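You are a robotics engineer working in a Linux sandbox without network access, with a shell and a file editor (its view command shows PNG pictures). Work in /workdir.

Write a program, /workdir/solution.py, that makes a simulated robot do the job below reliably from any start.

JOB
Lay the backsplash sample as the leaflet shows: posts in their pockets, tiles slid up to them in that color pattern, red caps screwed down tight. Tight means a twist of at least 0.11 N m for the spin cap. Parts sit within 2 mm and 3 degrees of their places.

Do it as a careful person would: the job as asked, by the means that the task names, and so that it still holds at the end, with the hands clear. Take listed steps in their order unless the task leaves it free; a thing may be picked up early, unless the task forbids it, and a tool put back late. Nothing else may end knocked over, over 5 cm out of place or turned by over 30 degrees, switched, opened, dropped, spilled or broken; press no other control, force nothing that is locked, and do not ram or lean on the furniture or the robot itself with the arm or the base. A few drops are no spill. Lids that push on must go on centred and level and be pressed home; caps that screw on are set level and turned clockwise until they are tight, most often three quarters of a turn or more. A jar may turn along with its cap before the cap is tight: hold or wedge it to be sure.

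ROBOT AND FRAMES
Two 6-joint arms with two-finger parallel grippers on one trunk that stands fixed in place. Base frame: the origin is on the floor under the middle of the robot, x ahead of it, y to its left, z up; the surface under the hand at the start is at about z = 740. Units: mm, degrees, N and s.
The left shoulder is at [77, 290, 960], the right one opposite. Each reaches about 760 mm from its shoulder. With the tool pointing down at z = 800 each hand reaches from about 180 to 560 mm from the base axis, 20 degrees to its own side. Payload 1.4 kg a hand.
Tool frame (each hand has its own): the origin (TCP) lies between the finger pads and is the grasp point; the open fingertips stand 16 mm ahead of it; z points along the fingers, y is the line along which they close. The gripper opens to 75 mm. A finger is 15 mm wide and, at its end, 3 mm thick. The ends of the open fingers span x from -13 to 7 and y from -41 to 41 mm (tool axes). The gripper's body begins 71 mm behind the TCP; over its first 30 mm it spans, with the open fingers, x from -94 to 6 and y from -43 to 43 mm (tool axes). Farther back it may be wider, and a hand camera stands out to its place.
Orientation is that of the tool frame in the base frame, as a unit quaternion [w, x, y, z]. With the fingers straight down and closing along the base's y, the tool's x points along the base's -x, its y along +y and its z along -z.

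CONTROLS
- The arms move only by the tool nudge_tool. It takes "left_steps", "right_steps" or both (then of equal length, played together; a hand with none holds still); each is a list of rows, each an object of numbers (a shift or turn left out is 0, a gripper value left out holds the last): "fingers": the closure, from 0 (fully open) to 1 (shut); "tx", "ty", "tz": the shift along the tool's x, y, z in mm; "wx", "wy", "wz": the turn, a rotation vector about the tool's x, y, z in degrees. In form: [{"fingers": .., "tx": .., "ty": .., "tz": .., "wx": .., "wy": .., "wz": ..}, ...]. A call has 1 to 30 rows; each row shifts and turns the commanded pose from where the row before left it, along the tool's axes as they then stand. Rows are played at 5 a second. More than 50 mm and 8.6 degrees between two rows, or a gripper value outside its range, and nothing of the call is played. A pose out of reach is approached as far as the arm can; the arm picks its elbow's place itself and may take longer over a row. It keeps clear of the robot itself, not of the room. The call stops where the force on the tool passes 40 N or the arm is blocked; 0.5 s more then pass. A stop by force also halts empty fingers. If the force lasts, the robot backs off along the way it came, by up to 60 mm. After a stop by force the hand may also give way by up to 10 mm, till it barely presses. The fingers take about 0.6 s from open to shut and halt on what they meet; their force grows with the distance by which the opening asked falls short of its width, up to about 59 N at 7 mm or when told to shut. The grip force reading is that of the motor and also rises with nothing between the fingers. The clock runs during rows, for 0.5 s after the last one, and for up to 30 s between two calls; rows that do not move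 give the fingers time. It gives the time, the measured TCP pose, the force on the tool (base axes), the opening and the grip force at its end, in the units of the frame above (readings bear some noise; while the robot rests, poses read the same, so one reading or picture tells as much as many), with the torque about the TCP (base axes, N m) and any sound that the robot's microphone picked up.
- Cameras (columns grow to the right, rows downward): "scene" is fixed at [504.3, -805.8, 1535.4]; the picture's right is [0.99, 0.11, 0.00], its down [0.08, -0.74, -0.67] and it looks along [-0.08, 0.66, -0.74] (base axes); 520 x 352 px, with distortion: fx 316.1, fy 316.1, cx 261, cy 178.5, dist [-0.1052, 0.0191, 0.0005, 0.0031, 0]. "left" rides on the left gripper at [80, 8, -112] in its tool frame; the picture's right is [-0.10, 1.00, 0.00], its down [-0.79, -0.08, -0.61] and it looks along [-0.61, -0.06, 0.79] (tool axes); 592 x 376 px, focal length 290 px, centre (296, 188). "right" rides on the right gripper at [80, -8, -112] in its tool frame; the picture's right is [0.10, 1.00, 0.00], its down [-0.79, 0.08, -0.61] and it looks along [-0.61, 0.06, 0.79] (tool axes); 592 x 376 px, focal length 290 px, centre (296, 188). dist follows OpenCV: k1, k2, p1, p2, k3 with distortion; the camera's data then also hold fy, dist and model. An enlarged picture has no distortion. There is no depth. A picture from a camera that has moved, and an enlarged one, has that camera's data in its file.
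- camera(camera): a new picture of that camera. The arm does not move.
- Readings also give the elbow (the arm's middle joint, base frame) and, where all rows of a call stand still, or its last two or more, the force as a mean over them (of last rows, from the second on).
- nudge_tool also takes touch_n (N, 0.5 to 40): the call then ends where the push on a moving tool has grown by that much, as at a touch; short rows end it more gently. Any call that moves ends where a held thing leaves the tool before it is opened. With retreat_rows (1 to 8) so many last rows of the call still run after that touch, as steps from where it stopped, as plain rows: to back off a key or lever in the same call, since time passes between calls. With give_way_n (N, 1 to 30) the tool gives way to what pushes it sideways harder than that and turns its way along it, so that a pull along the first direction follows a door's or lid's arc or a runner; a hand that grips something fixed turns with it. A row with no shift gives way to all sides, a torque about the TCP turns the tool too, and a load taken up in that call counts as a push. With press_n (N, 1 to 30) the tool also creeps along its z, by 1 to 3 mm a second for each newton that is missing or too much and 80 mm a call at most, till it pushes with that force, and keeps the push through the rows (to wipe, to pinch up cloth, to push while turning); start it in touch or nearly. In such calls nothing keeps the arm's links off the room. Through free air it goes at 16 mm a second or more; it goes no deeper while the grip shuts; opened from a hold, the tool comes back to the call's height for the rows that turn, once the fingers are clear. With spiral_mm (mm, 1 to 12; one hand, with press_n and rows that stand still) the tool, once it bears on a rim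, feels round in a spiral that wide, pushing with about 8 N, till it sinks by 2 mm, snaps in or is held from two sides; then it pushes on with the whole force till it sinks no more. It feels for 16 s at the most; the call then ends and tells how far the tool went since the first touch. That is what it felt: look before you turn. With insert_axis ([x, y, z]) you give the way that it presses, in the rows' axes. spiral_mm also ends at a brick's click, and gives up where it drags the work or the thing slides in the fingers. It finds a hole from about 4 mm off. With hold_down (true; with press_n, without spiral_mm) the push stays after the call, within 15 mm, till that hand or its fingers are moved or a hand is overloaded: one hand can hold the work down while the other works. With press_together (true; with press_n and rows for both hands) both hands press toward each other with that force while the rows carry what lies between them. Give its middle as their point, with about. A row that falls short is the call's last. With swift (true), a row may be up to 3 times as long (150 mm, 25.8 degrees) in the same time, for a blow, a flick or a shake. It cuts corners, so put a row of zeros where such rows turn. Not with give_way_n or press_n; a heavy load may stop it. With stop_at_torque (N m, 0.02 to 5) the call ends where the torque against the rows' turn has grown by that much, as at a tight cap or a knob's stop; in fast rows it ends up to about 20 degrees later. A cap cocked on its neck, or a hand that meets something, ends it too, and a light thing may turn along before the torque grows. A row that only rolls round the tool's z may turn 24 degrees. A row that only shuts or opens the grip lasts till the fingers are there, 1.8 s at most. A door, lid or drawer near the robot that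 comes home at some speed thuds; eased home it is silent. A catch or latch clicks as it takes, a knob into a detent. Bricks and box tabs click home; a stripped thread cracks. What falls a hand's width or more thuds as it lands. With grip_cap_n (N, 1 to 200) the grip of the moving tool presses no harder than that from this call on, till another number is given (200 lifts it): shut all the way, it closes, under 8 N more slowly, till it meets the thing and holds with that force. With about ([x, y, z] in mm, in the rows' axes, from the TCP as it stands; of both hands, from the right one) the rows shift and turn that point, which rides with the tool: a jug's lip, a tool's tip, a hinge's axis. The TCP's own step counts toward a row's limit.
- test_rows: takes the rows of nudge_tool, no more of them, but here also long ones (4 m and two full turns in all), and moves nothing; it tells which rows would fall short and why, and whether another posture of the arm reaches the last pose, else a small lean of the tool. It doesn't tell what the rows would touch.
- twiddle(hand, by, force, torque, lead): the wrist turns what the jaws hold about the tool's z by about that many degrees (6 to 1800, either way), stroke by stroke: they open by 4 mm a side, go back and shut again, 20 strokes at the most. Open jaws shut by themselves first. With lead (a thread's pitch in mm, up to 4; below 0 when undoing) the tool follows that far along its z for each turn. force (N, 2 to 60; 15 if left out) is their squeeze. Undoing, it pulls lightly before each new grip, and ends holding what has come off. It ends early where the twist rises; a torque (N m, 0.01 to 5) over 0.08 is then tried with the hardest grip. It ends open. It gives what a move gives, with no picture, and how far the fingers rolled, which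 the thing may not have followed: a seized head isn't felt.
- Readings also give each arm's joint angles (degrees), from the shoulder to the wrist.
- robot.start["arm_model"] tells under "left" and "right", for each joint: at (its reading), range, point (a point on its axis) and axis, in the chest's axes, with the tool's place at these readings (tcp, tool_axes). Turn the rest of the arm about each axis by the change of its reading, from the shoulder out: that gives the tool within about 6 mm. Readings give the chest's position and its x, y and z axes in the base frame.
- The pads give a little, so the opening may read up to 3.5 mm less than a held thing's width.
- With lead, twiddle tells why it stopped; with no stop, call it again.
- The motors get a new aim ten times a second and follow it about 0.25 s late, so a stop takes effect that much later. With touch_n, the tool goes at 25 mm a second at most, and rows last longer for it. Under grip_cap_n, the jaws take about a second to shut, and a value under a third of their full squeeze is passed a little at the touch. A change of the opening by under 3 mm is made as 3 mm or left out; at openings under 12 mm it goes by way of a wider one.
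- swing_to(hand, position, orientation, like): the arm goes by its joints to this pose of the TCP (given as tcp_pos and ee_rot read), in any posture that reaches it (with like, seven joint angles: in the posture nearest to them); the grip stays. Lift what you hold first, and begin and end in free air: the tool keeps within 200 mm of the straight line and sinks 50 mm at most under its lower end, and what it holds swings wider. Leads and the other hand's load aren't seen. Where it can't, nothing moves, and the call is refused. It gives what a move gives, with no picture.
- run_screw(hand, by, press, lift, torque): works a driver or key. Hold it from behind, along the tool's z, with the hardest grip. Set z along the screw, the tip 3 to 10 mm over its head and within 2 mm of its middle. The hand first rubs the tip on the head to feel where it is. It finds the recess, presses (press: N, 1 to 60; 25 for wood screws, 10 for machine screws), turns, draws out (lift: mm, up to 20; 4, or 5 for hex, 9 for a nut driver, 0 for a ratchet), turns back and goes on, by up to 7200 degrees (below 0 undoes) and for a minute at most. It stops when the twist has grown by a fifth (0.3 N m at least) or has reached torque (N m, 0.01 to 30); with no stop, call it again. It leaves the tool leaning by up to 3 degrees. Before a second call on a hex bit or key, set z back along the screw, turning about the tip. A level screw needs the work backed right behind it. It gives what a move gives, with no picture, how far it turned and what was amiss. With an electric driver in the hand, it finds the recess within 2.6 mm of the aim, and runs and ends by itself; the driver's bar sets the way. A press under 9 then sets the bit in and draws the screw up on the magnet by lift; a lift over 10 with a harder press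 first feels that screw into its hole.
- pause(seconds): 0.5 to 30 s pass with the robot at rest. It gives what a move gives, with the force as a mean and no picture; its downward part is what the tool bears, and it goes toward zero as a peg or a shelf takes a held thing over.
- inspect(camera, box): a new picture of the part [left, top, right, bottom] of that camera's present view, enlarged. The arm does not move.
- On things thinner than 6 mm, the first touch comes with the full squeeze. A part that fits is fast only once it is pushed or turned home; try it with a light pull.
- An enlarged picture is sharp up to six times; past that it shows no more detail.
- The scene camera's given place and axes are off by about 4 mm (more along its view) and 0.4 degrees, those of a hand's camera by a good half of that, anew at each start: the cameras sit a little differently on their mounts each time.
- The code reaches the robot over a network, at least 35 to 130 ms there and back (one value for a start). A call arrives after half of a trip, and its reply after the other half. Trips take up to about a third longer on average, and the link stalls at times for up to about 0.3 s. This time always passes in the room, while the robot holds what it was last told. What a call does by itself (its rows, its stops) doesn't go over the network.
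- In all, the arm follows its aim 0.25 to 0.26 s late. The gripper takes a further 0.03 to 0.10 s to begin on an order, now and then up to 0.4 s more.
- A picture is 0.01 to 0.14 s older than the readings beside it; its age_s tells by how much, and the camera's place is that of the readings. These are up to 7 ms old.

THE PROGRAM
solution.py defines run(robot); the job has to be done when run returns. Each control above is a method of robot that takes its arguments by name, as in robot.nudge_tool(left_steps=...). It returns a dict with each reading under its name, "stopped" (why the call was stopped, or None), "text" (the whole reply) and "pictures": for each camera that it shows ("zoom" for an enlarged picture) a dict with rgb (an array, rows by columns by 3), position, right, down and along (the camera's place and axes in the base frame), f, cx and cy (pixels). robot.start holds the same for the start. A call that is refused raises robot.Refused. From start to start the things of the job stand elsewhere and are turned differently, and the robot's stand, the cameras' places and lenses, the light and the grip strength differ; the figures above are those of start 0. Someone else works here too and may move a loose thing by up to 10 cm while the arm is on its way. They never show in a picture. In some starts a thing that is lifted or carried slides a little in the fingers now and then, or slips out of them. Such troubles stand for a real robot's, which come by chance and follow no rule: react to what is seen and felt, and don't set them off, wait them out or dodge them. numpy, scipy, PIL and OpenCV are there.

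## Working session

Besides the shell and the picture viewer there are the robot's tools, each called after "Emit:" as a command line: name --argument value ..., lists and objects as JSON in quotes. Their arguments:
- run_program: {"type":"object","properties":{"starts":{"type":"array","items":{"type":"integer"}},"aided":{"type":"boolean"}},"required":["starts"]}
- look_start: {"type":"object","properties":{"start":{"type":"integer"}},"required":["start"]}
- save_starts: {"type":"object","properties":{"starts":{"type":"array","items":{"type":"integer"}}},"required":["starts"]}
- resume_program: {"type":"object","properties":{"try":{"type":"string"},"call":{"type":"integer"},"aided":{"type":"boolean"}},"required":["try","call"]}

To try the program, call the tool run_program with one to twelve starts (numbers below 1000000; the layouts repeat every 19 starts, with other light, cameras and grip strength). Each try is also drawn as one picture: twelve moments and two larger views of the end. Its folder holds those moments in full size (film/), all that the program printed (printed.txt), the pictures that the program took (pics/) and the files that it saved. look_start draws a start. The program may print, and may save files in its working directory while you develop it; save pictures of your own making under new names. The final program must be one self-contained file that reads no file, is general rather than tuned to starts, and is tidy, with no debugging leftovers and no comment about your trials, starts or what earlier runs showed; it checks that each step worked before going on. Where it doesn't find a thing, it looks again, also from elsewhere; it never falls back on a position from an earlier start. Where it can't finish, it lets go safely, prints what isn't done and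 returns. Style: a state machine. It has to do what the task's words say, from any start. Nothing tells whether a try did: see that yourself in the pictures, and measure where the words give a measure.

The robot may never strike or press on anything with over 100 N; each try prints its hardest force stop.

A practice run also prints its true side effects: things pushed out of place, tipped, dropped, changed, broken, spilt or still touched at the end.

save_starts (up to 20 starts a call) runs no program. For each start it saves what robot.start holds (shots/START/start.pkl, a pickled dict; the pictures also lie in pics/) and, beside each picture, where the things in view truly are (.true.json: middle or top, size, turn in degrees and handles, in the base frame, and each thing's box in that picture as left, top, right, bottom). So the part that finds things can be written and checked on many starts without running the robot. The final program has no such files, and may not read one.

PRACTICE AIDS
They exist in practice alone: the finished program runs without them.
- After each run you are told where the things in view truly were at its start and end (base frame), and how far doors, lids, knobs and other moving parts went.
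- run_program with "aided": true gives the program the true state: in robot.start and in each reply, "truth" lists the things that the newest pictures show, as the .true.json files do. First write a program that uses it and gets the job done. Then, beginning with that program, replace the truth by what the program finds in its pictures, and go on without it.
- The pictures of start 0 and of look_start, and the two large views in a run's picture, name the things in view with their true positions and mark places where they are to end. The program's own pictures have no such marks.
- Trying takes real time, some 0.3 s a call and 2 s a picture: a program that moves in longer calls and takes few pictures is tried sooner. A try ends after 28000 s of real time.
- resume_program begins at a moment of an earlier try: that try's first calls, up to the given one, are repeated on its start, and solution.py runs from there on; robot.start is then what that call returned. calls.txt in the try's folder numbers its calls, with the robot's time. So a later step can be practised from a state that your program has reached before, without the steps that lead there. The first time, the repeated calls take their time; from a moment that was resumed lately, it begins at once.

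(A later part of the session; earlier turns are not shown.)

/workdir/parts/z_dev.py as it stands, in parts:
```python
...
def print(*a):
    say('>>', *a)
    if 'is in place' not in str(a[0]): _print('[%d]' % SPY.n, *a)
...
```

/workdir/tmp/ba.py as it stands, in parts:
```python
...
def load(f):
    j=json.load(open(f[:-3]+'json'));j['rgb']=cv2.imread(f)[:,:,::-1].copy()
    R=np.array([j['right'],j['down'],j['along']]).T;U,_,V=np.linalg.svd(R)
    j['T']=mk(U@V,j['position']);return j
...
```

```bash
cd /workdir; cat parts/e_plan.py
```

```text
# ---------------------------------------------------------------- what goes where, and by which grip

ROW_HOME, ROW_ENTRY = 26.4, 48.4
THREAD_START, THREAD_PITCH = 17., 3.
MARGIN_SPOTS = [(x, side) for x in (-130, -70, 0, 70, 130) for side in (-1, 1)]


@dataclass(frozen=True)
class Slot:
    """A place on the board, whose label lies at -y. Row 1 is the rear row and row -1 the front one."""
    kind: str
    x: float
    row: int = 0

    @property
    def home(self):
        return shift(self.x, self.row * ROW_HOME, {'post': -POCKET_DEPTH, 'cap': TILE_HEIGHT}.get(self.kind, 0.))

    def __str__(self):
        return f"{('', 'rear ', 'front ')[self.row]}{('middle', 'right', 'left')[int(np.sign(self.x))]} {self.kind}"


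STAGES = [
    [Slot('post', -PITCH), Slot('post', PITCH)],
    [Slot('green long tile', -PITCH, 1), Slot('white long tile', PITCH, 1)],
    [Slot('white half tile', -1.5 * PITCH, -1), Slot('green long tile', 0., -1), Slot('blue half tile', 1.5 * PITCH, -1)],
    [Slot('cap', -PITCH), Slot('cap', PITCH)],
]
SLOTS = [slot for stage in STAGES for slot in stage]


@dataclass(frozen=True)
class Handling:
    """The fingers' gaps before, in and after a grip, its force, and the turns that leave the thing looking the same."""
    opening: float
    width: float
    release: float
    force: float
    spins: tuple


def handling(kind):
    return {'post': Handling(32., 9.5, 28., 35., (0, 180)),
            'cap': Handling(44., 26.5, 44., 24., tuple(range(0, 360, 45)))}.get(kind, Handling(62., 49., 59., 40., (0, 180)))


@lru_cache(None)
def surface(kind):
    """Points that cover the tops of a thing's solids."""
    points = []
    for solid in SHAPES[kind].solids:
        low, high = solid.min(0), solid.max(0)
        axes = [np.linspace(low[k], high[k], int((high[k] - low[k]) / 5) + 2) for k in (0, 1)]
        points += [(x, y, high[2]) for x in axes[0] for y in axes[1] if np.hypot(x, y) <= norm(solid[:, :2]).max() + 0.1]
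    return np.array(points)


@dataclass(eq=False)
class Thing:
    """Credit tells how well the pictures bear a thing out."""
    kind: str
    pose: np.ndarray
    credit: float = np.inf

    @property
    def solids(self):
        return [apply(self.pose, solid) for solid in SHAPES[self.kind].solids]

    @property
    def corners(self):
        return np.concatenate(self.solids)

    @property
    def points(self):
        return apply(self.pose, surface(self.kind))

    def overlaps(self, other):
        def within(a, b):
            x, y, z = abs(apply(inv(a.pose), b.pose[:3, 3]))
            return x < SHAPES[a.kind].size[0] / 2 + 8 and y < SHAPES[a.kind].size[1] / 2 + 8 and z < 25
        return within(self, other) or within(other, self)


def points_of(things):
    return np.concatenate([thing.points for thing in things] + [np.zeros((0, 3))])


@lru_cache(None)
def gripper_hulls(gap):
    camera = block(50, 56, -150, -100) + (90, 0, 0)
    pieces = gripper_solids(gap) + [camera]
    return [ConvexHull(piece).equations for piece in pieces], np.concatenate(pieces[-2:])


def crowding(T, gap, obstacles):
    """A cost for the gripper at T coming close to these points, or to the table with its body."""
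    hulls, body = gripper_hulls(gap)
    if apply(T, body)[:, 2].min() < BOARD_TOP + 18:
        return np.inf
    near = apply(inv(T), obstacles[norm(obstacles - T[:3, 3]) < 170])
    if not len(near):
        return 0.
    room = min((near @ planes[:, :3].T + planes[:, 3]).max(1).min() for planes in hulls)
    return max(4 - room, 0.) if room > -1 else np.inf


def strain(arm, T, spare=1.):
    """A cost for the arm's posture at T. With less spare it may come closer to the joints' ends."""
    q = arm.joints_for(T, 2 + 4 * spare)
    if q is None or q[2] < 27 + 11 * spare or apart(T @ arm.mount, frame(p=arm_root(arm.hand))) < 130:
        return np.inf
    if room_from_stand(forward(arm.hand, q)) < 3 + 7 * spare + arm.caution:
        return np.inf
    return max(55 - q[2], 0) / 12 + max(abs(q[5]) - 85, 0) / 20 + max(abs(q[4]) - 40, 0) / 20


def fingertips(gap):
    """Points along the edges of the fingers' lowest parts, in the tool frame."""
    pieces = gripper_solids(gap)[0:4:2]
    return np.concatenate([piece[:4] + s * (piece[4:] - piece[:4]) for piece in pieces for s in np.linspace(0, 0.6, 17)])


def cap_grip(pitch):
    return tool_pose((0, 0, 26), 0, pitch) @ shift(1.5, 0, 0)


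@lru_cache(None)
def grips(kind):
    """The poses of the tool, in a thing's frame, in which it can be held, each with a cost."""
    if kind == 'cap':
        return [(cap_grip(pitch), -pitch / 12) for pitch in (0, -10, -18, -25)]
    if kind == 'post':
        return [(tool_pose((0, 0, 31), yaw, pitch) @ shift(3, 0, 0), -pitch / 12)
                for yaw in range(0, 180, 15) for pitch in (0, -10, -18, -25)]
    offsets = (10, 28, 45, -12, -30, -45) if 'long' in kind else (0, 15, -15)
    found = []
    for pitch, offset in itertools.product((0, 9, 17, 24, -10, -18), offsets):
        tips = apply(tool_pose((0, 0, 0), 0, pitch), fingertips(TILE_WIDTH))
        lift = 1.5 - tips[:, 2].min()
        middle = tips[tips[:, 2] + lift < TILE_HEIGHT, 0].mean()
        found.append((tool_pose((-offset - middle, 0, lift), 0, pitch), abs(pitch) / 15 + abs(offset - offsets[0]) / 35))
    return found


def ways_in(slot):
    """Paths into a slot, as a thing's poses on the board from hovering to resting, each with a cost.

    Posts and tiles go in tilted and short of their places, and are then pushed up to the pocket's corner or the rib.
    """
    if slot.kind == 'cap':
        return [([shift(slot.x, 0, 36), shift(slot.x, 0, 9)], 0.)]
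    ways = []
    if slot.kind == 'post':
        for i, j in itertools.product((-1, 1), repeat=2):
            corner = (i * FOOT[0] / 2, j * FOOT[1] / 2, 0)
            ways.append(([shift(slot.x + i * d, j * d, z) @ about(corner, turn(-j * tilt, i * tilt, 0))
                          for d, z, tilt in ((-2, 4, 5), (-2, -6, 5), (9, -6, 5), (9, -8, 0))], 0.))
        return ways
    half = SHAPES[slot.kind].size[0] / 2
    slope = 3.5 if 'long' in slot.kind else 5.5
    for lead, lean in itertools.product([-np.sign(slot.x)] if slot.x else (-1, 1), range(-12, 13, 3)):
        corner = (lead * half, -np.sign(lean) * TILE_WIDTH / 2, 0)
        ways.append(([shift(slot.x + lead * d, slot.row * ROW_ENTRY, z) @ about(corner, turn(y=lead * tilt) @ turn(x=lean))
                      for d, z, tilt in ((-2.5, 8, slope), (-2.5, -3, slope), (7, -3, slope), (7, -3, 0))], abs(lean) / 2))
    return ways


def ways_aside(kind, spot):
    """The path to a spot on the board's free margin, where a thing can change hands."""
    x, side = spot
    place = shift(x, side * 90) if kind.endswith('tile') else flat(x, side * 80, 0, 90)
    return [([shift(z=8) @ place, shift(z=-3) @ place], abs(x) / 200)]


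def best_take(arm, thing, grip, obstacles, spare=1.):
    """The cost of taking a thing by a grip, and the best of the thing's like poses for it."""
    manner = handling(thing.kind)
    options = []
    for spin in manner.spins:
        pose = thing.pose @ turn(z=spin)
        cost = strain(arm, pose @ grip, spare)
        options.append((cost + crowding(pose @ grip, manner.opening, obstacles) if cost < np.inf else cost, pose))
    return min(options, key=lambda option: option[0])


def best_put(arm, kind, grip, board, ways, obstacles, spare=1.):
    """The cost of putting a held thing down on one of these ways, and the best of them."""
    manner = handling(kind)
    best = (np.inf, None)
    for (way, cost), spin in itertools.product(sorted(ways, key=lambda w: w[1]), manner.spins):
        hovering, resting = (board @ pose @ turn(z=spin) @ grip for pose in (way[0], way[-1]))
        if cost < best[0]:
            cost += max(strain(arm, hovering, spare), strain(arm, resting, spare))
        if cost < best[0]:
            cost += crowding(shift(z=3) @ resting, manner.release, obstacles)
        if cost < best[0]:
            best = (cost, [pose @ turn(z=spin) for pose in way])
    return best


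@dataclass
class Route:
    """The next move of a thing on its way to a slot: along one of these ways, or drawn nearer by so many mm."""
    cost: float
    thing: Thing
    slot: Slot
    arm: Arm = None
    grip: np.ndarray = None
    ways: list = None
    aside: bool = False
    draw: float = 0.


def toward_robot(tile):
    """A frame at the foot of a tile's far side, with x along the way to the robot."""
    spin = -90 if tile.pose[0, 1] > 0 else 90
    return levelled(tile.pose, tile.pose[2, 3]) @ turn(z=spin) @ shift(-TILE_WIDTH / 2)


def find_route(arms, thing, slot, board, others, vacated):
    """The cheapest way to bring a thing to its slot: directly, by the margin, or after drawing it nearer.

    A tile is only drawn as far as other tiles have lain, which shows that the rails go on.
    """
    kind = thing.kind
    obstacles = points_of(others)
    options = [(arm, grip, cost) for arm in arms for grip, cost in grips(kind)]
    entry = ways_in(slot)
    beside = points_of([other for other in others if kind != 'cap' or other.kind != 'post'])

    def takes(item):
        return np.array([cost + best_take(arm, item, grip, obstacles)[0] for arm, grip, cost in options])

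    def puts(ways, points):
        return np.array([best_put(arm, kind, grip, board, ways, points)[0] for arm, grip, _ in options])

    finish = puts(entry, beside)
    legs = [(finish, entry)]
    if (takes(thing) + finish).min() > 4:
        for spot in MARGIN_SPOTS:
            ways = ways_aside(kind, spot)
            resting = Thing(kind, board @ shift(z=3) @ ways[0][0][-1])
            if apart(resting.pose, thing.pose) > 25 and not any(resting.overlaps(other) for other in others):
                legs.append((puts(ways, obstacles) + 5 + (takes(resting) + finish).min(), ways))

    def cheapest(item):
        start = takes(item)
        totals, ways = min(((start + costs, ways) for costs, ways in legs), key=lambda leg: leg[0].min())
        return Route(totals.min(), thing, slot, *options[totals.argmin()][:2], ways, ways is not entry)

    routes = [cheapest(thing)]
    if kind.endswith('tile') and routes[0].cost > 4 and apart(thing.pose, board) > 220:
        face = toward_robot(thing)
        rails = max([x for x, y, _ in apply(inv(face), np.reshape(vacated, (-1, 3))) if abs(y) < 35 and x < 220] + [25.])
        for length in np.arange(15., min(rails, 110), 15.):
            moved = Thing(kind, shift(*face[:3, 0] * length) @ thing.pose)
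            if len(obstacles) and norm(obstacles[:, None, :2] - moved.points[None, ::2, :2]).min() < 10:
                break
            routes.append(Route(cheapest(moved).cost + 3 + length / 40, thing, slot, draw=length))
    return min(routes, key=lambda route: route.cost)


def find_shove(arms, at_work, face, length, obstacles):
    """An arm, a gap and the tool's pose at first touch, to push an upright face along the x axis of its frame."""
    best = (np.inf, None)
    for yaw, pitch, side in itertools.product((0, 90, 180, 270), (0, 12, 22, -12, -22, -32), range(-40, 41, 8)):
        gap = 0. if yaw % 180 else 30.
        if (gap and side) or np.hypot(pitch, side) > 43:
            continue
        T = tool_pose((0, 0, 0), yaw, pitch, side)
        tips = apply(T, fingertips(gap))
        tips[:, 2] -= (lift := tips[:, 2].min() - 1.)
        low = tips[tips[:, 2] < TILE_HEIGHT]
        overhang = low[:, 0].max() - low[low[:, 2] < 4, 0].max()
        touch = face @ shift(-low[:, 0].max(), -low[:, 1].mean(), -lift) @ T
        way = face[:3, 0]
        for arm in arms:
            cost = (abs(pitch) + abs(side)) / 14 + overhang / 2 + gap / 60 + 2 * (arm is not at_work)
            for T in (shift(*-11 * way) @ touch, shift(*length * way) @ touch):
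                cost += strain(arm, T, 0.4) if cost < best[0] else 0
                cost += crowding(T, gap, obstacles) if cost < best[0] else 0
            if cost < best[0]:
                best = (cost, (arm, gap, touch))
    if best[1] is None:
        raise Setback('neither arm can push the tile')
    return best[1]


def find_strokes(arms, at_work, centre):
    """An arm, a grip, and the yaws between which it can turn a cap that stands here."""
    best = (np.inf, None)
    for arm, (grip, cost) in itertools.product(arms, grips('cap')):
        yaws = np.arange(-200, 201, 10)
        costs = np.array([strain(arm, centre @ turn(z=yaw) @ grip, 0.7) for yaw in yaws])
        for span in (6, 12, 18):
            for first in range(len(yaws) - span):
                total = cost + costs[first:first + span + 1].max() + 36 / span + 1.5 * (arm is not at_work)
                if total < best[0]:
                    best = (total, (arm, grip, yaws[first + span], yaws[first]))
    if best[1] is None:
        raise Setback('neither arm can turn the cap')
    return best[1]


def find_vantage(arms, at_work, thing, height):
    """An arm, a gap and a pose of the tool, this far above a thing, from which the camera sees its outline."""
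    outline = thing.points[abs(surface(thing.kind)[:, :2] / np.array(SHAPES[thing.kind].size)).max(1) > 0.45]
    best = (np.inf, None)
    for arm, gap in itertools.product(arms, (0., FULL_GAP)):
        for yaw, pitch, back in itertools.product(range(0, 360, 30), (0, -15), (0, 35, 70, 110, 160)):
            T = levelled(thing.pose, thing.pose[2, 3]) @ turn(z=yaw) @ tool_pose((-back, 0, height), 0, pitch)
            cost = strain(arm, T, 0.4) + back / 100 - pitch / 40 + 3 * (arm is not at_work)
            if cost < best[0]:
                cost += 8 * (1 - arm.in_sight(T, gap, outline).mean()) + abs(arm.joints_for(T) - arm.q).max() / 100
            if cost < best[0]:
                best = (cost, (arm, gap, T))
    if best[1] is None:
        raise Setback(f'neither hand can look at the {thing.kind}')
    return best[1]
```

```bash
cd /workdir; ls runs/020_start4; cat > tmp/f1.py <<'E'
import pickle,numpy as np,sys
np.set_printoptions(precision=2,suppress=True,linewidth=200)
for r in('020_start4','020_start10'):
    out=pickle.load(open(f'/workdir/runs/{r}/fine.pkl','rb'))
    print(r)
    for name in('mid','far'):
        for mode in('nudge','swing','slow'):
            o=[e for e in out if e['tag']==(name,mode)]
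            s=np.array([np.sign(e['c']-e['q0']) for e in o]);lag=np.array([e['c']-e['q'] for e in o]);mv=np.array([e['q']-e['q0'] for e in o])
            print(name,mode,'dt',round((o[-1]['t']-o[0]['t'])/(len(o)-1),2))
            for sg in(1,-1):
                m=(s==sg)
                print('   ',sg,'mean',np.array([lag[m[:,j],j].mean() for j in range(6)]),'sd',np.array([lag[m[:,j],j].std() for j in range(6)]),'moved frac',np.array([(abs(mv[m[:,j],j])>0.05).mean() for j in range(6)]))
    for e in out:
        if e['tag'][0]=='drift': print(e['tag'],e['c']-e['q'],e['short'])
E
python3 tmp/f1.py
```

```text
calls.txt
film
film.png
fine.pkl
pics
printed.txt
solution.py
020_start4
mid nudge dt 1.03
    1 mean [0.3  0.74 0.35 0.27 0.29 0.3 ] sd [0.11 0.23 0.3  0.24 0.1  0.08] moved frac [1. 1. 1. 1. 1. 1.]
    -1 mean [-0.23 -1.06 -0.18 -0.46 -0.38 -0.37] sd [0.12 0.26 0.5  0.24 0.12 0.14] moved frac [1. 1. 1. 1. 1. 1.]
mid swing dt 0.85
    1 mean [0.24 0.98 0.33 0.3  0.38 0.31] sd [0.07 0.12 0.21 0.25 0.14 0.12] moved frac [1. 1. 1. 1. 1. 1.]
    -1 mean [-0.29 -1.05 -0.56 -0.31 -0.29 -0.35] sd [0.09 0.2  0.34 0.23 0.13 0.14] moved frac [1. 1. 1. 1. 1. 1.]
mid slow dt 2.03
    1 mean [0.26 0.87 0.02 0.38 0.37 0.33] sd [0.06 0.19 0.22 0.15 0.12 0.13] moved frac [1. 1. 1. 1. 1. 1.]
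    -1 mean [-0.27 -0.87 -0.63  0.04 -0.46 -0.19] sd [0.07 0.13 0.19 0.14 0.12 0.11] moved frac [1.   0.93 1.   1.   1.   1.  ]
far nudge dt 1.03
    1 mean [0.29 0.89 0.44 0.29 0.39 0.27] sd [0.08 0.3  0.35 0.39 0.14 0.16] moved frac [1.   0.82 0.9  0.92 1.   1.  ]
    -1 mean [-0.22 -0.96 -0.53 -0.28 -0.41 -0.43] sd [0.08 0.23 0.74 0.39 0.15 0.13] moved frac [1.   0.92 0.93 0.92 1.   1.  ]
far swing dt 0.85
    1 mean [0.26 0.85 0.37 0.15 0.32 0.27] sd [0.08 0.24 0.51 0.24 0.13 0.09] moved frac [1.   0.9  0.92 1.   1.   1.  ]
    -1 mean [-0.29 -1.02 -0.15 -0.33 -0.35 -0.32] sd [0.08 0.38 0.45 0.37 0.11 0.17] moved frac [1.   0.93 1.   1.   1.   1.  ]
far slow dt 2.03
    1 mean [0.24 0.78 0.51 0.07 0.36 0.35] sd [0.08 0.26 0.52 0.57 0.08 0.11] moved frac [1. 1. 1. 1. 1. 1.]
    -1 mean [-0.26 -1.08 -0.15 -0.46 -0.42 -0.4 ] sd [0.07 0.26 0.63 0.25 0.1  0.14] moved frac [1.   0.87 0.89 0.86 1.   1.  ]
('drift', 0, 1) [ 0.32  0.59  0.26 -0.17  0.43  0.36] False
('drift', 0, -1) [-0.04 -0.82 -0.87  0.66 -0.57 -0.5 ] False
('drift', 1, 1) [ 0.3   0.84  0.23 -0.51  0.39  0.38] False
('drift', 1, -1) [-0.21 -0.34 -1.14  0.67 -0.48 -0.34] False
('drift', 2, 1) [ 0.3   1.32 -0.48 -0.25  0.29  0.39] False
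('drift', 2, -1) [-0.21 -0.52 -0.9   0.25 -0.46 -0.34] False
('drift', 3, 1) [ 0.09  1.21 -0.1  -0.56  0.42  0.48] False
('drift', 3, -1) [-0.16 -0.13 -1.36  0.5  -0.67 -0.49] False
('drift', 4, 1) [ 0.04  1.23 -0.24 -0.56  0.42  0.87] False
('drift', 4, -1) [-0.47 -0.03 -1.27  0.19 -0.27  0.02] False
('drift', 9, 1) [ 0.07  0.97  0.22 -0.31  0.53  0.59] False
('drift', 9, -1) [-0.2  -0.87 -0.91  0.6  -0.46 -0.23] False
020_start10
mid nudge dt 1.02
    1 mean [0.21 0.75 0.32 0.27 0.41 0.27] sd [0.07 0.26 0.28 0.26 0.1  0.1 ] moved frac [1. 1. 1. 1. 1. 1.]
    -1 mean [-0.23 -0.96 -0.44 -0.32 -0.31 -0.25] sd [0.07 0.21 0.38 0.17 0.11 0.12] moved frac [1.   1.   0.93 1.   1.   1.  ]
mid swing dt 0.85
    1 mean [0.23 0.89 0.27 0.33 0.39 0.23] sd [0.08 0.31 0.34 0.27 0.1  0.13] moved frac [1. 1. 1. 1. 1. 1.]
    -1 mean [-0.26 -0.88 -0.59 -0.23 -0.24 -0.25] sd [0.12 0.25 0.31 0.27 0.14 0.13] moved frac [1. 1. 1. 1. 1. 1.]
mid slow dt 2.02
    1 mean [0.23 0.92 0.01 0.41 0.38 0.32] sd [0.09 0.14 0.36 0.22 0.11 0.11] moved frac [1. 1. 1. 1. 1. 1.]
    -1 mean [-0.21 -0.89 -0.62 -0.17 -0.3  -0.35] sd [0.06 0.22 0.33 0.2  0.09 0.1 ] moved frac [1. 1. 1. 1. 1. 1.]
far nudge dt 1.02
    1 mean [0.2  0.94 0.16 0.23 0.38 0.29] sd [0.11 0.24 0.49 0.29 0.2  0.13] moved frac [1. 1. 1. 1. 1. 1.]
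    -1 mean [-0.3  -0.86 -0.57 -0.22 -0.29 -0.29] sd [0.08 0.2  0.45 0.2  0.12 0.12] moved frac [1.   0.91 0.88 1.   1.   1.  ]
far swing dt 0.84
    1 mean [0.28 0.86 0.22 0.19 0.31 0.3 ] sd [0.1  0.4  0.58 0.37 0.07 0.11] moved frac [1.   1.   0.91 1.   1.   1.  ]
    -1 mean [-0.28 -1.06 -0.26 -0.26 -0.31 -0.28] sd [0.08 0.27 0.43 0.35 0.1  0.12] moved frac [1.   0.87 0.92 1.   1.   1.  ]
far slow dt 2.03
    1 mean [ 0.19  0.79 -0.15  0.22  0.37  0.31] sd [0.06 0.2  0.3  0.31 0.13 0.11] moved frac [1. 1. 1. 1. 1. 1.]
    -1 mean [-0.25 -0.8  -0.37 -0.18 -0.31 -0.32] sd [0.08 0.22 0.37 0.17 0.11 0.1 ] moved frac [1.   1.   0.93 1.   1.   1.  ]
('drift', 0, 1) [ 0.21  0.85  0.25 -0.4   0.33  0.47] False
('drift', 0, -1) [-0.06 -0.75 -0.66  0.38 -0.57 -0.48] False
('drift', 1, 1) [ 0.14  0.93  0.1  -0.29  0.61  0.63] False
('drift', 1, -1) [-0.2  -0.77 -0.59  0.36 -0.27 -0.14] False
('drift', 2, 1) [ 0.15  1.    0.09 -0.47  0.17  0.2 ] False
('drift', 2, -1) [-0.11 -0.69 -1.06  0.44 -0.39 -0.32] False
('drift', 3, 1) [ 0.06  1.11 -0.1  -0.43  0.31  0.51] False
('drift', 3, -1) [-0.35 -0.3  -1.28  0.47 -0.3  -0.21] False
('drift', 4, 1) [ 0.13  1.17 -0.06 -0.63  0.27  0.45] False
('drift', 4, -1) [-0.32 -0.42 -0.79  0.03 -0.44 -0.11] False
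('drift', 9, 1) [ 0.18  0.81  0.24 -0.23  0.35  0.27] False
('drift', 9, -1) [-0.17 -0.88 -0.4   0.11 -0.47 -0.37] False
```

```bash
cd /workdir; cat parts/a_geom.py; cat > tmp/f2.py <<'E'
import pickle,numpy as np,sys
sys.path.insert(0,'/workdir')
from solution import *
np.set_printoptions(precision=2,suppress=True,linewidth=220)
for r in('020_start4',):
    out=pickle.load(open(f'/workdir/runs/{r}/fine.pkl','rb'))
    for name,mode in(('far','nudge'),('far','swing')):
        print(name,mode)
        for e in out:
            if e['tag']==(name,mode):
                j=e['J'];s=-1;J=np.array([-s * j[0], j[1], j[3], j[4], s * (j[5] - 90), s * j[6]])
                print(e['c']-e['q0'],e['q']-e['q0'],'lag',e['c']-e['q'],'J-q',(J-e['q'])[1:4],e['F'])
E
python3 tmp/f2.py
```

```text
"""Lays the backsplash sample: posts into their pockets, tiles slid up to them, caps screwed down.

Units are mm, degrees, N and s. A pose is a 4 x 4 matrix; unless said otherwise it is in the base frame.
"""
import itertools
from collections import Counter
from dataclasses import dataclass
from enum import Enum, auto
from functools import lru_cache

import cv2
import numpy as np
from scipy.ndimage import gaussian_filter1d
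from scipy.spatial import ConvexHull
from scipy.spatial.transform import Rotation

# ---------------------------------------------------------------- geometry

UP = np.array([0., 0., 1.])
DOWN = np.diag([-1., 1., -1.])


def rot(x=0., y=0., z=0.):
    """The matrix of a rotation vector."""
    return cv2.Rodrigues(np.radians([float(x), float(y), float(z)]))[0]


def rotvec(R):
    return Rotation.from_matrix(R).as_rotvec(degrees=True)


def frame(R=None, p=(0., 0., 0.)):
    T = np.eye(4)
    if R is not None:
        T[:3, :3] = R
    T[:3, 3] = p
    return T


def shift(x=0., y=0., z=0.):
    return frame(p=(x, y, z))


def turn(x=0., y=0., z=0.):
    return frame(rot(x, y, z))


def flat(x, y, z, yaw):
    """The pose of a thing that lies level."""
    return frame(rot(z=yaw), (x, y, z))


def about(point, T):
    """The turn T, made about this point."""
    return shift(*point) @ T @ shift(*-np.asarray(point, float))


def inv(T):
    return frame(T[:3, :3].T, -T[:3, :3].T @ T[:3, 3])


def apply(T, points):
    return np.asarray(points, float) @ T[:3, :3].T + T[:3, 3]


def twist(T):
    """A pose as its shift and rotation vector."""
    return np.r_[T[:3, 3], rotvec(T[:3, :3])]


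def untwist(x):
    return frame(rot(*x[3:]), x[:3])


def yaw_of(T):
    return np.degrees(np.arctan2(T[1, 0] - T[0, 1], T[0, 0] + T[1, 1]))


def tilt_of(T):
    return np.degrees(np.arccos(np.clip(T[2, 2], -1, 1)))


def levelled(T, z):
    return flat(T[0, 3], T[1, 3], z, yaw_of(T))


def wrap(angle, period=360.):
    return (angle + period / 2) % period - period / 2


def norm(v):
    return np.linalg.norm(v, axis=-1)


def apart(A, B):
    """The distance between two poses as seen from above."""
    return norm(A[:2, 3] - B[:2, 3])


def rectangle(length, width, z, x=0., y=0.):
    return np.array([[x + i * length / 2, y + j * width / 2, z] for i, j in ((-1, -1), (1, -1), (1, 1), (-1, 1))])


def circle(radius, z, count=32):
    a = np.arange(count) * 2 * np.pi / count
    return np.c_[radius * np.cos(a), radius * np.sin(a), np.full(count, float(z))]


def block(length, width, low, high):
    return np.r_[rectangle(length, width, low), rectangle(length, width, high)]


def drum(radius, low, high):
    return np.r_[circle(radius, low), circle(radius, high)]


# ---------------------------------------------------------------- kinematics

SIDE = {'left': 1, 'right': -1}
UPPER_ARM, FOREARM, WRIST_DROP, HAND = 264., (245., 0., 60.), 74., (44., 0., 166.3)
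JOINT_LOW = np.array([-148., -88., 24., -88., -88., -118.])
JOINT_HIGH = np.array([148., 118., 175., 88., 88., 118.])
STAND_EDGE = (145., 0., 853.)
GRIPPER_BALLS = np.array([(x, side * y, z, radius) for side in (-1, 1) for x, y, z, radius in
                          ((-83, 53, -64, 29), (-20, 26, -56, 57), (-4, 27, -8, 39), (82, 0, -129, 34))], float)


def arm_root(hand):
    return np.array([60., 300. * SIDE[hand], 960.])


def forward(hand, q):
    R = rot(z=q[0])
    p = arm_root(hand) + R @ (20., 0., 0.)
    R = R @ rot(y=q[1])
    p = p + R @ (0., 0., UPPER_ARM)
    R = R @ rot(y=q[2] - 90)
    p = p + R @ FOREARM
    R = R @ rot(y=q[3] - 90)
    p = p + R @ (0., 0., -WRIST_DROP)
    R = R @ rot(x=q[4]) @ rot(z=q[5]) @ DOWN
    return frame(R, p + R @ HAND)


def inverse(hand, T):
    """The joint angles for a pose of the tool, or None where it is out of reach."""
    wrist = T[:3, 3] - T[:3, :3] @ HAND - arm_root(hand)
    swing = np.degrees(np.arctan2(wrist[1], wrist[0]))
    back = rot(z=-swing)
    M = back @ T[:3, :3] @ DOWN
    pitch, side, roll = np.degrees([np.arctan2(M[0, 2], M[2, 2]), np.arcsin(np.clip(-M[1, 2], -1, 1)),
                                    np.arctan2(M[1, 0], M[1, 1])])
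    x, _, z = back @ wrist + rot(y=pitch) @ (0., 0., WRIST_DROP) - (20., 0., 0.)
    forearm = np.hypot(FOREARM[0], FOREARM[2])
    cosine = (x * x + z * z - UPPER_ARM ** 2 - forearm ** 2) / (2 * UPPER_ARM * forearm)
    if abs(cosine) > 1:
        return None
    bend = np.arccos(cosine)
    lift = np.degrees(np.arctan2(x, z) - np.arctan2(forearm * np.sin(bend), UPPER_ARM + forearm * np.cos(bend)))
    elbow = np.degrees(bend + np.arctan2(FOREARM[2], FOREARM[0]))
    return np.array([swing, lift, elbow, pitch + 180 - lift - elbow, side, roll])


def room_from_stand(T):
    """How far the gripper at T is from the zone that the robot keeps free round its own stand."""
    x, _, z = np.maximum(apply(T, GRIPPER_BALLS[:, :3]) - STAND_EDGE, 0).T
    return (np.hypot(x, z) - GRIPPER_BALLS[:, 3]).min()


def tool_pose(p, yaw=0., pitch=0., side=0.):
    """Fingers down at p; a pitch below 0 points them away from the camera's side."""
    return frame(rot(z=yaw) @ DOWN @ rot(y=pitch) @ rot(x=side), p)

far nudge
[ 0.67  1.23  0.87  0.92 -1.21  0.87] [ 0.41  0.56  0.19  0.72 -0.9   0.34] lag [ 0.26  0.67  0.68  0.2  -0.31  0.53] J-q [-0.06  0.07  0.  ] [2.6, -0.1, 1.4]
[ 0.83  1.57  1.36  0.76  1.22 -1.2 ] [ 0.54  0.78  1.38  0.42  0.74 -0.96] lag [ 0.29  0.79 -0.02  0.34  0.48 -0.23] J-q [-0.04  0.09 -0.11] [-1.1, -0.9, 0.4]
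[-0.67 -1.25 -1.23 -0.74 -1.02  0.94] [-0.46 -0.24 -0.5  -0.69 -0.65  0.75] lag [-0.21 -1.01 -0.73 -0.05 -0.37  0.2 ] J-q [-0.1   0.19 -0.12] [-1.9, 0.2, -0.7]
[-0.71 -1.61 -1.3   1.22  1.    1.17] [-0.58 -0.91 -0.42  0.44  0.71  0.77] lag [-0.13 -0.71 -0.88  0.78  0.29  0.4 ] J-q [0.01 0.01 0.03] [1.6, -0.8, -1.0]
[ 1.02 -1.56 -0.97 -0.8  -1.19 -1.15] [ 0.58 -0.77 -0.04 -0.96 -0.86 -0.83] lag [ 0.44 -0.8  -0.93  0.16 -0.33 -0.33] J-q [-0.13  0.25 -0.11] [2.9, 0.0, 0.2]
[ 0.71  1.24 -1.01 -1.26  1.3   0.78] [ 0.49 -0.02  0.24 -1.69  0.89  0.48] lag [ 0.22  1.26 -1.25  0.44  0.41  0.3 ] J-q [-0.01  0.11 -0.02] [-3.8, -0.6, 0.0]
[-0.47  1.11 -1.32  0.86  0.92 -1.21] [-0.31 -0.05  0.16 -0.06  0.55 -0.67] lag [-0.16  1.15 -1.48  0.92  0.37 -0.54] J-q [ 0.04 -0.05  0.04] [-2.5, 0.1, -0.5]
[ 0.63  1.31 -0.9   0.71  1.25 -1.25] [ 0.37  0.31 -0.34  0.39  0.71 -1.02] lag [ 0.26  1.   -0.56  0.31  0.54 -0.23] J-q [-0.17  0.29 -0.15] [-2.6, -0.9, 0.6]
[-0.68  1.51 -1.25  0.71 -0.81  1.18] [-0.34  0.36 -0.09  0.04 -0.54  0.86] lag [-0.34  1.15 -1.16  0.67 -0.27  0.32] J-q [ 0.17 -0.22  0.11] [-4.5, 0.8, -0.9]
[ 0.93  1.28 -1.    0.73 -1.    0.8 ] [ 0.49  0.8  -1.27  0.86 -0.3   0.57] lag [ 0.44  0.48  0.27 -0.13 -0.7   0.22] J-q [-0.03  0.05 -0.05] [-4.0, -1.0, -1.0]
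[-0.49  1.45  1.25  0.75 -1.09  1.22] [-0.33  0.6   0.75  0.56 -0.65  0.71] lag [-0.17  0.85  0.5   0.18 -0.44  0.51] J-q [-0.13  0.3  -0.21] [0.4, 0.0, 1.4]
[-0.88 -1.6  -0.96  1.06 -1.29 -0.76] [-0.61 -0.52 -0.08  0.57 -0.9  -0.24] lag [-0.27 -1.08 -0.88  0.49 -0.39 -0.52] J-q [-0.01  0.08 -0.08] [-1.0, 0.8, -2.2]
[-0.84  1.56 -1.04 -0.93  1.28 -0.77] [-0.75  0.23 -0.43 -0.81  0.98 -0.35] lag [-0.09  1.34 -0.61 -0.12  0.3  -0.42] J-q [-0.03  0.02  0.03] [-5.0, -0.2, 0.5]
[ 0.54 -1.66  0.96  1.2  -1.27  0.74] [ 0.33 -0.12 -0.01  1.22 -0.56  0.74] lag [ 0.21 -1.54  0.97 -0.03 -0.71  0.  ] J-q [ 0.09 -0.17  0.2 ] [0.3, 0.1, -1.0]
[ 0.92 -1.31 -1.31 -0.84  0.94 -0.84] [ 0.73 -0.18 -2.53  0.26  0.36 -0.49] lag [ 0.2  -1.13  1.21 -1.1   0.57 -0.35] J-q [-0.12  0.26 -0.16] [-2.8, -0.2, -1.5]
[-0.61  1.66  1.04 -0.79 -0.98 -1.16] [-0.34  0.89  0.3  -0.3  -0.75 -0.64] lag [-0.27  0.77  0.74 -0.48 -0.23 -0.52] J-q [ 0.18 -0.34  0.24] [-0.2, 0.4, 0.9]
[-0.85 -1.12  1.3  -1.24  1.23  0.74] [-0.71 -0.04  1.55 -1.01  0.73  0.52] lag [-0.15 -1.08 -0.25 -0.23  0.5   0.21] J-q [ 0.12 -0.28  0.16] [0.0, 0.0, -0.5]
[ 0.75 -1.13  1.36  1.23 -1.02  0.76] [ 0.43 -0.43  0.69  1.76 -0.62  0.63] lag [ 0.33 -0.69  0.67 -0.53 -0.41  0.14] J-q [ 0.05 -0.08 -0.  ] [0.3, -0.1, -0.7]
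[ 0.45 -1.34  0.97 -0.72  1.17 -0.93] [ 0.1  -0.36  0.8  -0.53  1.12 -0.29] lag [ 0.35 -0.98  0.17 -0.19  0.05 -0.64] J-q [ 0.01 -0.07  0.03] [4.5, 0.6, 0.3]
[-0.81 -1.21 -1.22 -0.74 -1.13 -1.12] [-0.53 -0.35 -0.33 -0.53 -0.7  -0.79] lag [-0.29 -0.86 -0.89 -0.2  -0.43 -0.34] J-q [-0.14  0.25 -0.13] [-1.2, 0.7, -2.3]
[-0.91 -1.5  -1.33  1.11  1.28  0.98] [-0.72 -0.58 -1.04  0.83  0.99  0.87] lag [-0.19 -0.93 -0.3   0.28  0.29  0.11] J-q [-0.06  0.09 -0.06] [3.5, 1.0, 0.1]
[ 0.48 -1.14  1.11 -0.81  0.9  -1.17] [ 0.29 -0.49  0.67 -0.33  0.37 -0.67] lag [ 0.18 -0.65  0.44 -0.48  0.54 -0.51] J-q [0.03 0.01 0.07] [-0.2, 0.7, -1.5]
[ 0.88  1.59 -0.89 -0.78 -1.12 -0.89] [ 0.6   1.24 -1.59 -0.04 -0.81 -0.3 ] lag [ 0.28  0.35  0.7  -0.74 -0.31 -0.59] J-q [-0.21  0.5  -0.3 ] [-5.8, -1.1, -0.8]
[-0.71 -1.11  0.95 -0.79  0.93 -0.81] [-0.36 -0.15  0.44 -0.45  0.56 -0.38] lag [-0.35 -0.95  0.51 -0.34  0.37 -0.42] J-q [-0.16  0.16 -0.15] [0.6, 0.3, -0.6]
far swing
[ 1.01 -1.6  -0.98  0.68 -1.19 -0.87] [ 0.77 -0.55 -1.32  0.9  -0.81 -0.69] lag [ 0.23 -1.05  0.34 -0.22 -0.38 -0.18] J-q [ 0.06 -0.14  0.1 ] [8.5, 1.2, 0.2]
[-0.63 -1.36  1.18 -1.07  0.86  1.09] [-0.3  -0.33  0.61 -0.33  0.44  0.72] lag [-0.33 -1.03  0.57 -0.74  0.42  0.36] J-q [ 0.09 -0.25  0.13] [-0.5, 0.9, -1.1]
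[ 0.53  1.67  1.29 -1.16  1.29 -1.31] [ 0.35  0.41  1.23 -1.26  0.86 -0.78] lag [ 0.18  1.26  0.06  0.11  0.43 -0.53] J-q [-0.02  0.11 -0.01] [3.7, -0.4, 1.1]
[ 0.79 -1.49  0.99  1.18 -0.97  0.82] [ 0.54 -0.08  0.47  1.05 -0.53  0.65] lag [ 0.25 -1.41  0.52  0.12 -0.45  0.17] J-q [-0.04  0.15 -0.06] [1.7, -1.2, -1.2]
[-1.02 -1.2  -0.99  1.25  1.04 -1.28] [-0.69 -0.59 -0.51  0.89  0.88 -0.99] lag [-0.34 -0.61 -0.47  0.36  0.16 -0.29] J-q [-0.15  0.36 -0.15] [5.6, 0.0, -0.4]
[ 0.68  1.61  1.   -0.94 -1.02  0.92] [ 0.38  0.97 -0.01 -0.06 -0.81  0.6 ] lag [ 0.31  0.64  1.01 -0.88 -0.21  0.32] J-q [-0.12  0.28 -0.19] [1.7, -0.3, 0.9]
[-0.95  1.45  1.11 -0.88 -0.81  1.  ] [-0.56  0.47  1.3  -0.93 -0.29  0.69] lag [-0.39  0.97 -0.19  0.05 -0.52  0.32] J-q [ 0.11 -0.12  0.14] [2.6, 1.5, 2.2]
[ 1.04  1.61 -1.4   1.23  1.13  0.91] [ 0.58  0.93 -1.29  1.19  0.9   0.74] lag [ 0.47  0.68 -0.11  0.04  0.23  0.17] J-q [-0.02  0.06 -0.05] [-0.8, -0.8, 0.4]
[-0.53 -1.36  1.3  -0.93 -1.09 -0.79] [-0.23 -0.01  0.4  -0.53 -0.83 -0.29] lag [-0.3  -1.34  0.91 -0.4  -0.27 -0.5 ] J-q [-0.11  0.27 -0.22] [1.2, -0.8, -0.3]
[ 0.67 -1.39 -1.26 -1.13  1.23  0.9 ] [ 0.34 -1.1  -1.05 -1.14  0.75  0.66] lag [ 0.33 -0.29 -0.21  0.01  0.48  0.25] J-q [ 0.09 -0.18  0.12] [-5.9, -1.3, -1.0]
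[-0.79 -1.21  0.99  1.11 -0.94 -1.18] [-0.44  0.11 -0.25  1.34 -0.49 -0.78] lag [-0.35 -1.32  1.24 -0.23 -0.45 -0.4 ] J-q [-0.12  0.17 -0.22] [9.4, 1.6, 0.0]
[-0.74 -1.63  0.95 -0.8  -1.32 -1.27] [-0.39 -0.4   0.84 -0.44 -1.1  -1.13] lag [-0.34 -1.23  0.12 -0.36 -0.22 -0.14] J-q [-0.22  0.34 -0.18] [0.6, -0.1, -1.9]
[-0.6   1.21 -1.36 -1.03  1.    0.77] [-0.43  0.3  -0.97 -0.69  0.88  0.6 ] lag [-0.17  0.91 -0.39 -0.35  0.12  0.17] J-q [ 0.09 -0.19  0.11] [-9.1, -0.5, -0.7]
[-0.64 -1.44  0.95  0.99 -1.19 -0.9 ] [-0.31 -0.08  0.19  0.91 -0.96 -0.53] lag [-0.33 -1.36  0.76  0.08 -0.23 -0.37] J-q [-0.03  0.02 -0.01] [9.2, 1.8, 1.0]
[ 0.58 -1.15  1.14 -1.22  0.74  1.25] [ 0.33 -0.67  1.37 -1.22  0.47  1.02] lag [ 0.26 -0.48 -0.23 -0.01  0.27  0.23] J-q [ 0.13 -0.24  0.11] [6.2, 0.2, 0.7]
[ 0.87  1.41 -1.08  0.94 -1.14  0.87] [ 0.69  0.79 -1.11  0.88 -0.89  0.52] lag [ 0.18  0.62  0.03  0.06 -0.25  0.35] J-q [ 0.05 -0.03  0.03] [-8.4, -0.7, -1.5]
[-1.01  1.22 -1.04 -0.83  0.76 -1.1 ] [-0.66  0.68 -0.92 -0.18  0.66 -0.54] lag [-0.36  0.54 -0.13 -0.65  0.1  -0.56] J-q [-0.23  0.39 -0.19] [-4.5, -0.6, 0.6]
[-0.69 -1.62  0.81  0.84  1.18  0.83] [-0.53 -0.62  0.98  0.39  0.71  0.35] lag [-0.16 -1.   -0.17  0.46  0.47  0.48] J-q [-0.02  0.11 -0.07] [7.9, 0.3, 0.6]
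[ 0.6  -1.61 -0.85 -1.17  0.92 -0.85] [ 0.38 -0.48 -0.86 -0.43  0.44 -0.76] lag [ 0.21 -1.13  0.01 -0.74  0.48 -0.1 ] J-q [-0.13  0.26 -0.14] [-6.6, -1.0, -1.4]
[ 0.9  -1.36  1.14 -0.85 -1.32  0.96] [ 0.7  -0.84  1.5  -1.04 -0.95  0.77] lag [ 0.2  -0.51 -0.37  0.19 -0.37  0.19] J-q [-0.09  0.16 -0.1 ] [7.2, 0.5, 0.5]
[-0.66  1.33 -1.02  1.16  1.3   1.22] [-0.32  0.23 -0.55  0.71  0.97  1.03] lag [-0.34  1.1  -0.47  0.44  0.33  0.2 ] J-q [-0.12  0.21 -0.11] [0.6, -0.2, 0.6]
[-0.76  1.19  0.94  1.08 -0.85 -1.07] [-0.63  0.5   0.4   0.74 -0.33 -0.61] lag [-0.13  0.69  0.55  0.34 -0.52 -0.46] J-q [-0.12  0.22 -0.06] [2.6, -0.8, 1.3]
[ 0.6   1.15 -0.82 -0.69  0.87 -1.06] [ 0.31  0.03  0.22 -0.64  0.57 -0.81] lag [ 0.3   1.12 -1.04 -0.04  0.3  -0.25] J-q [-0.05 -0.   -0.01] [-3.4, -0.5, 0.1]
[ 0.73 -1.56 -1.19 -0.68 -1.02 -0.84] [ 0.49 -0.1  -1.95  0.14 -0.64 -0.77] lag [ 0.24 -1.46  0.76 -0.82 -0.37 -0.07] J-q [-0.05  0.05 -0.05] [-4.9, -1.8, -0.8]
```

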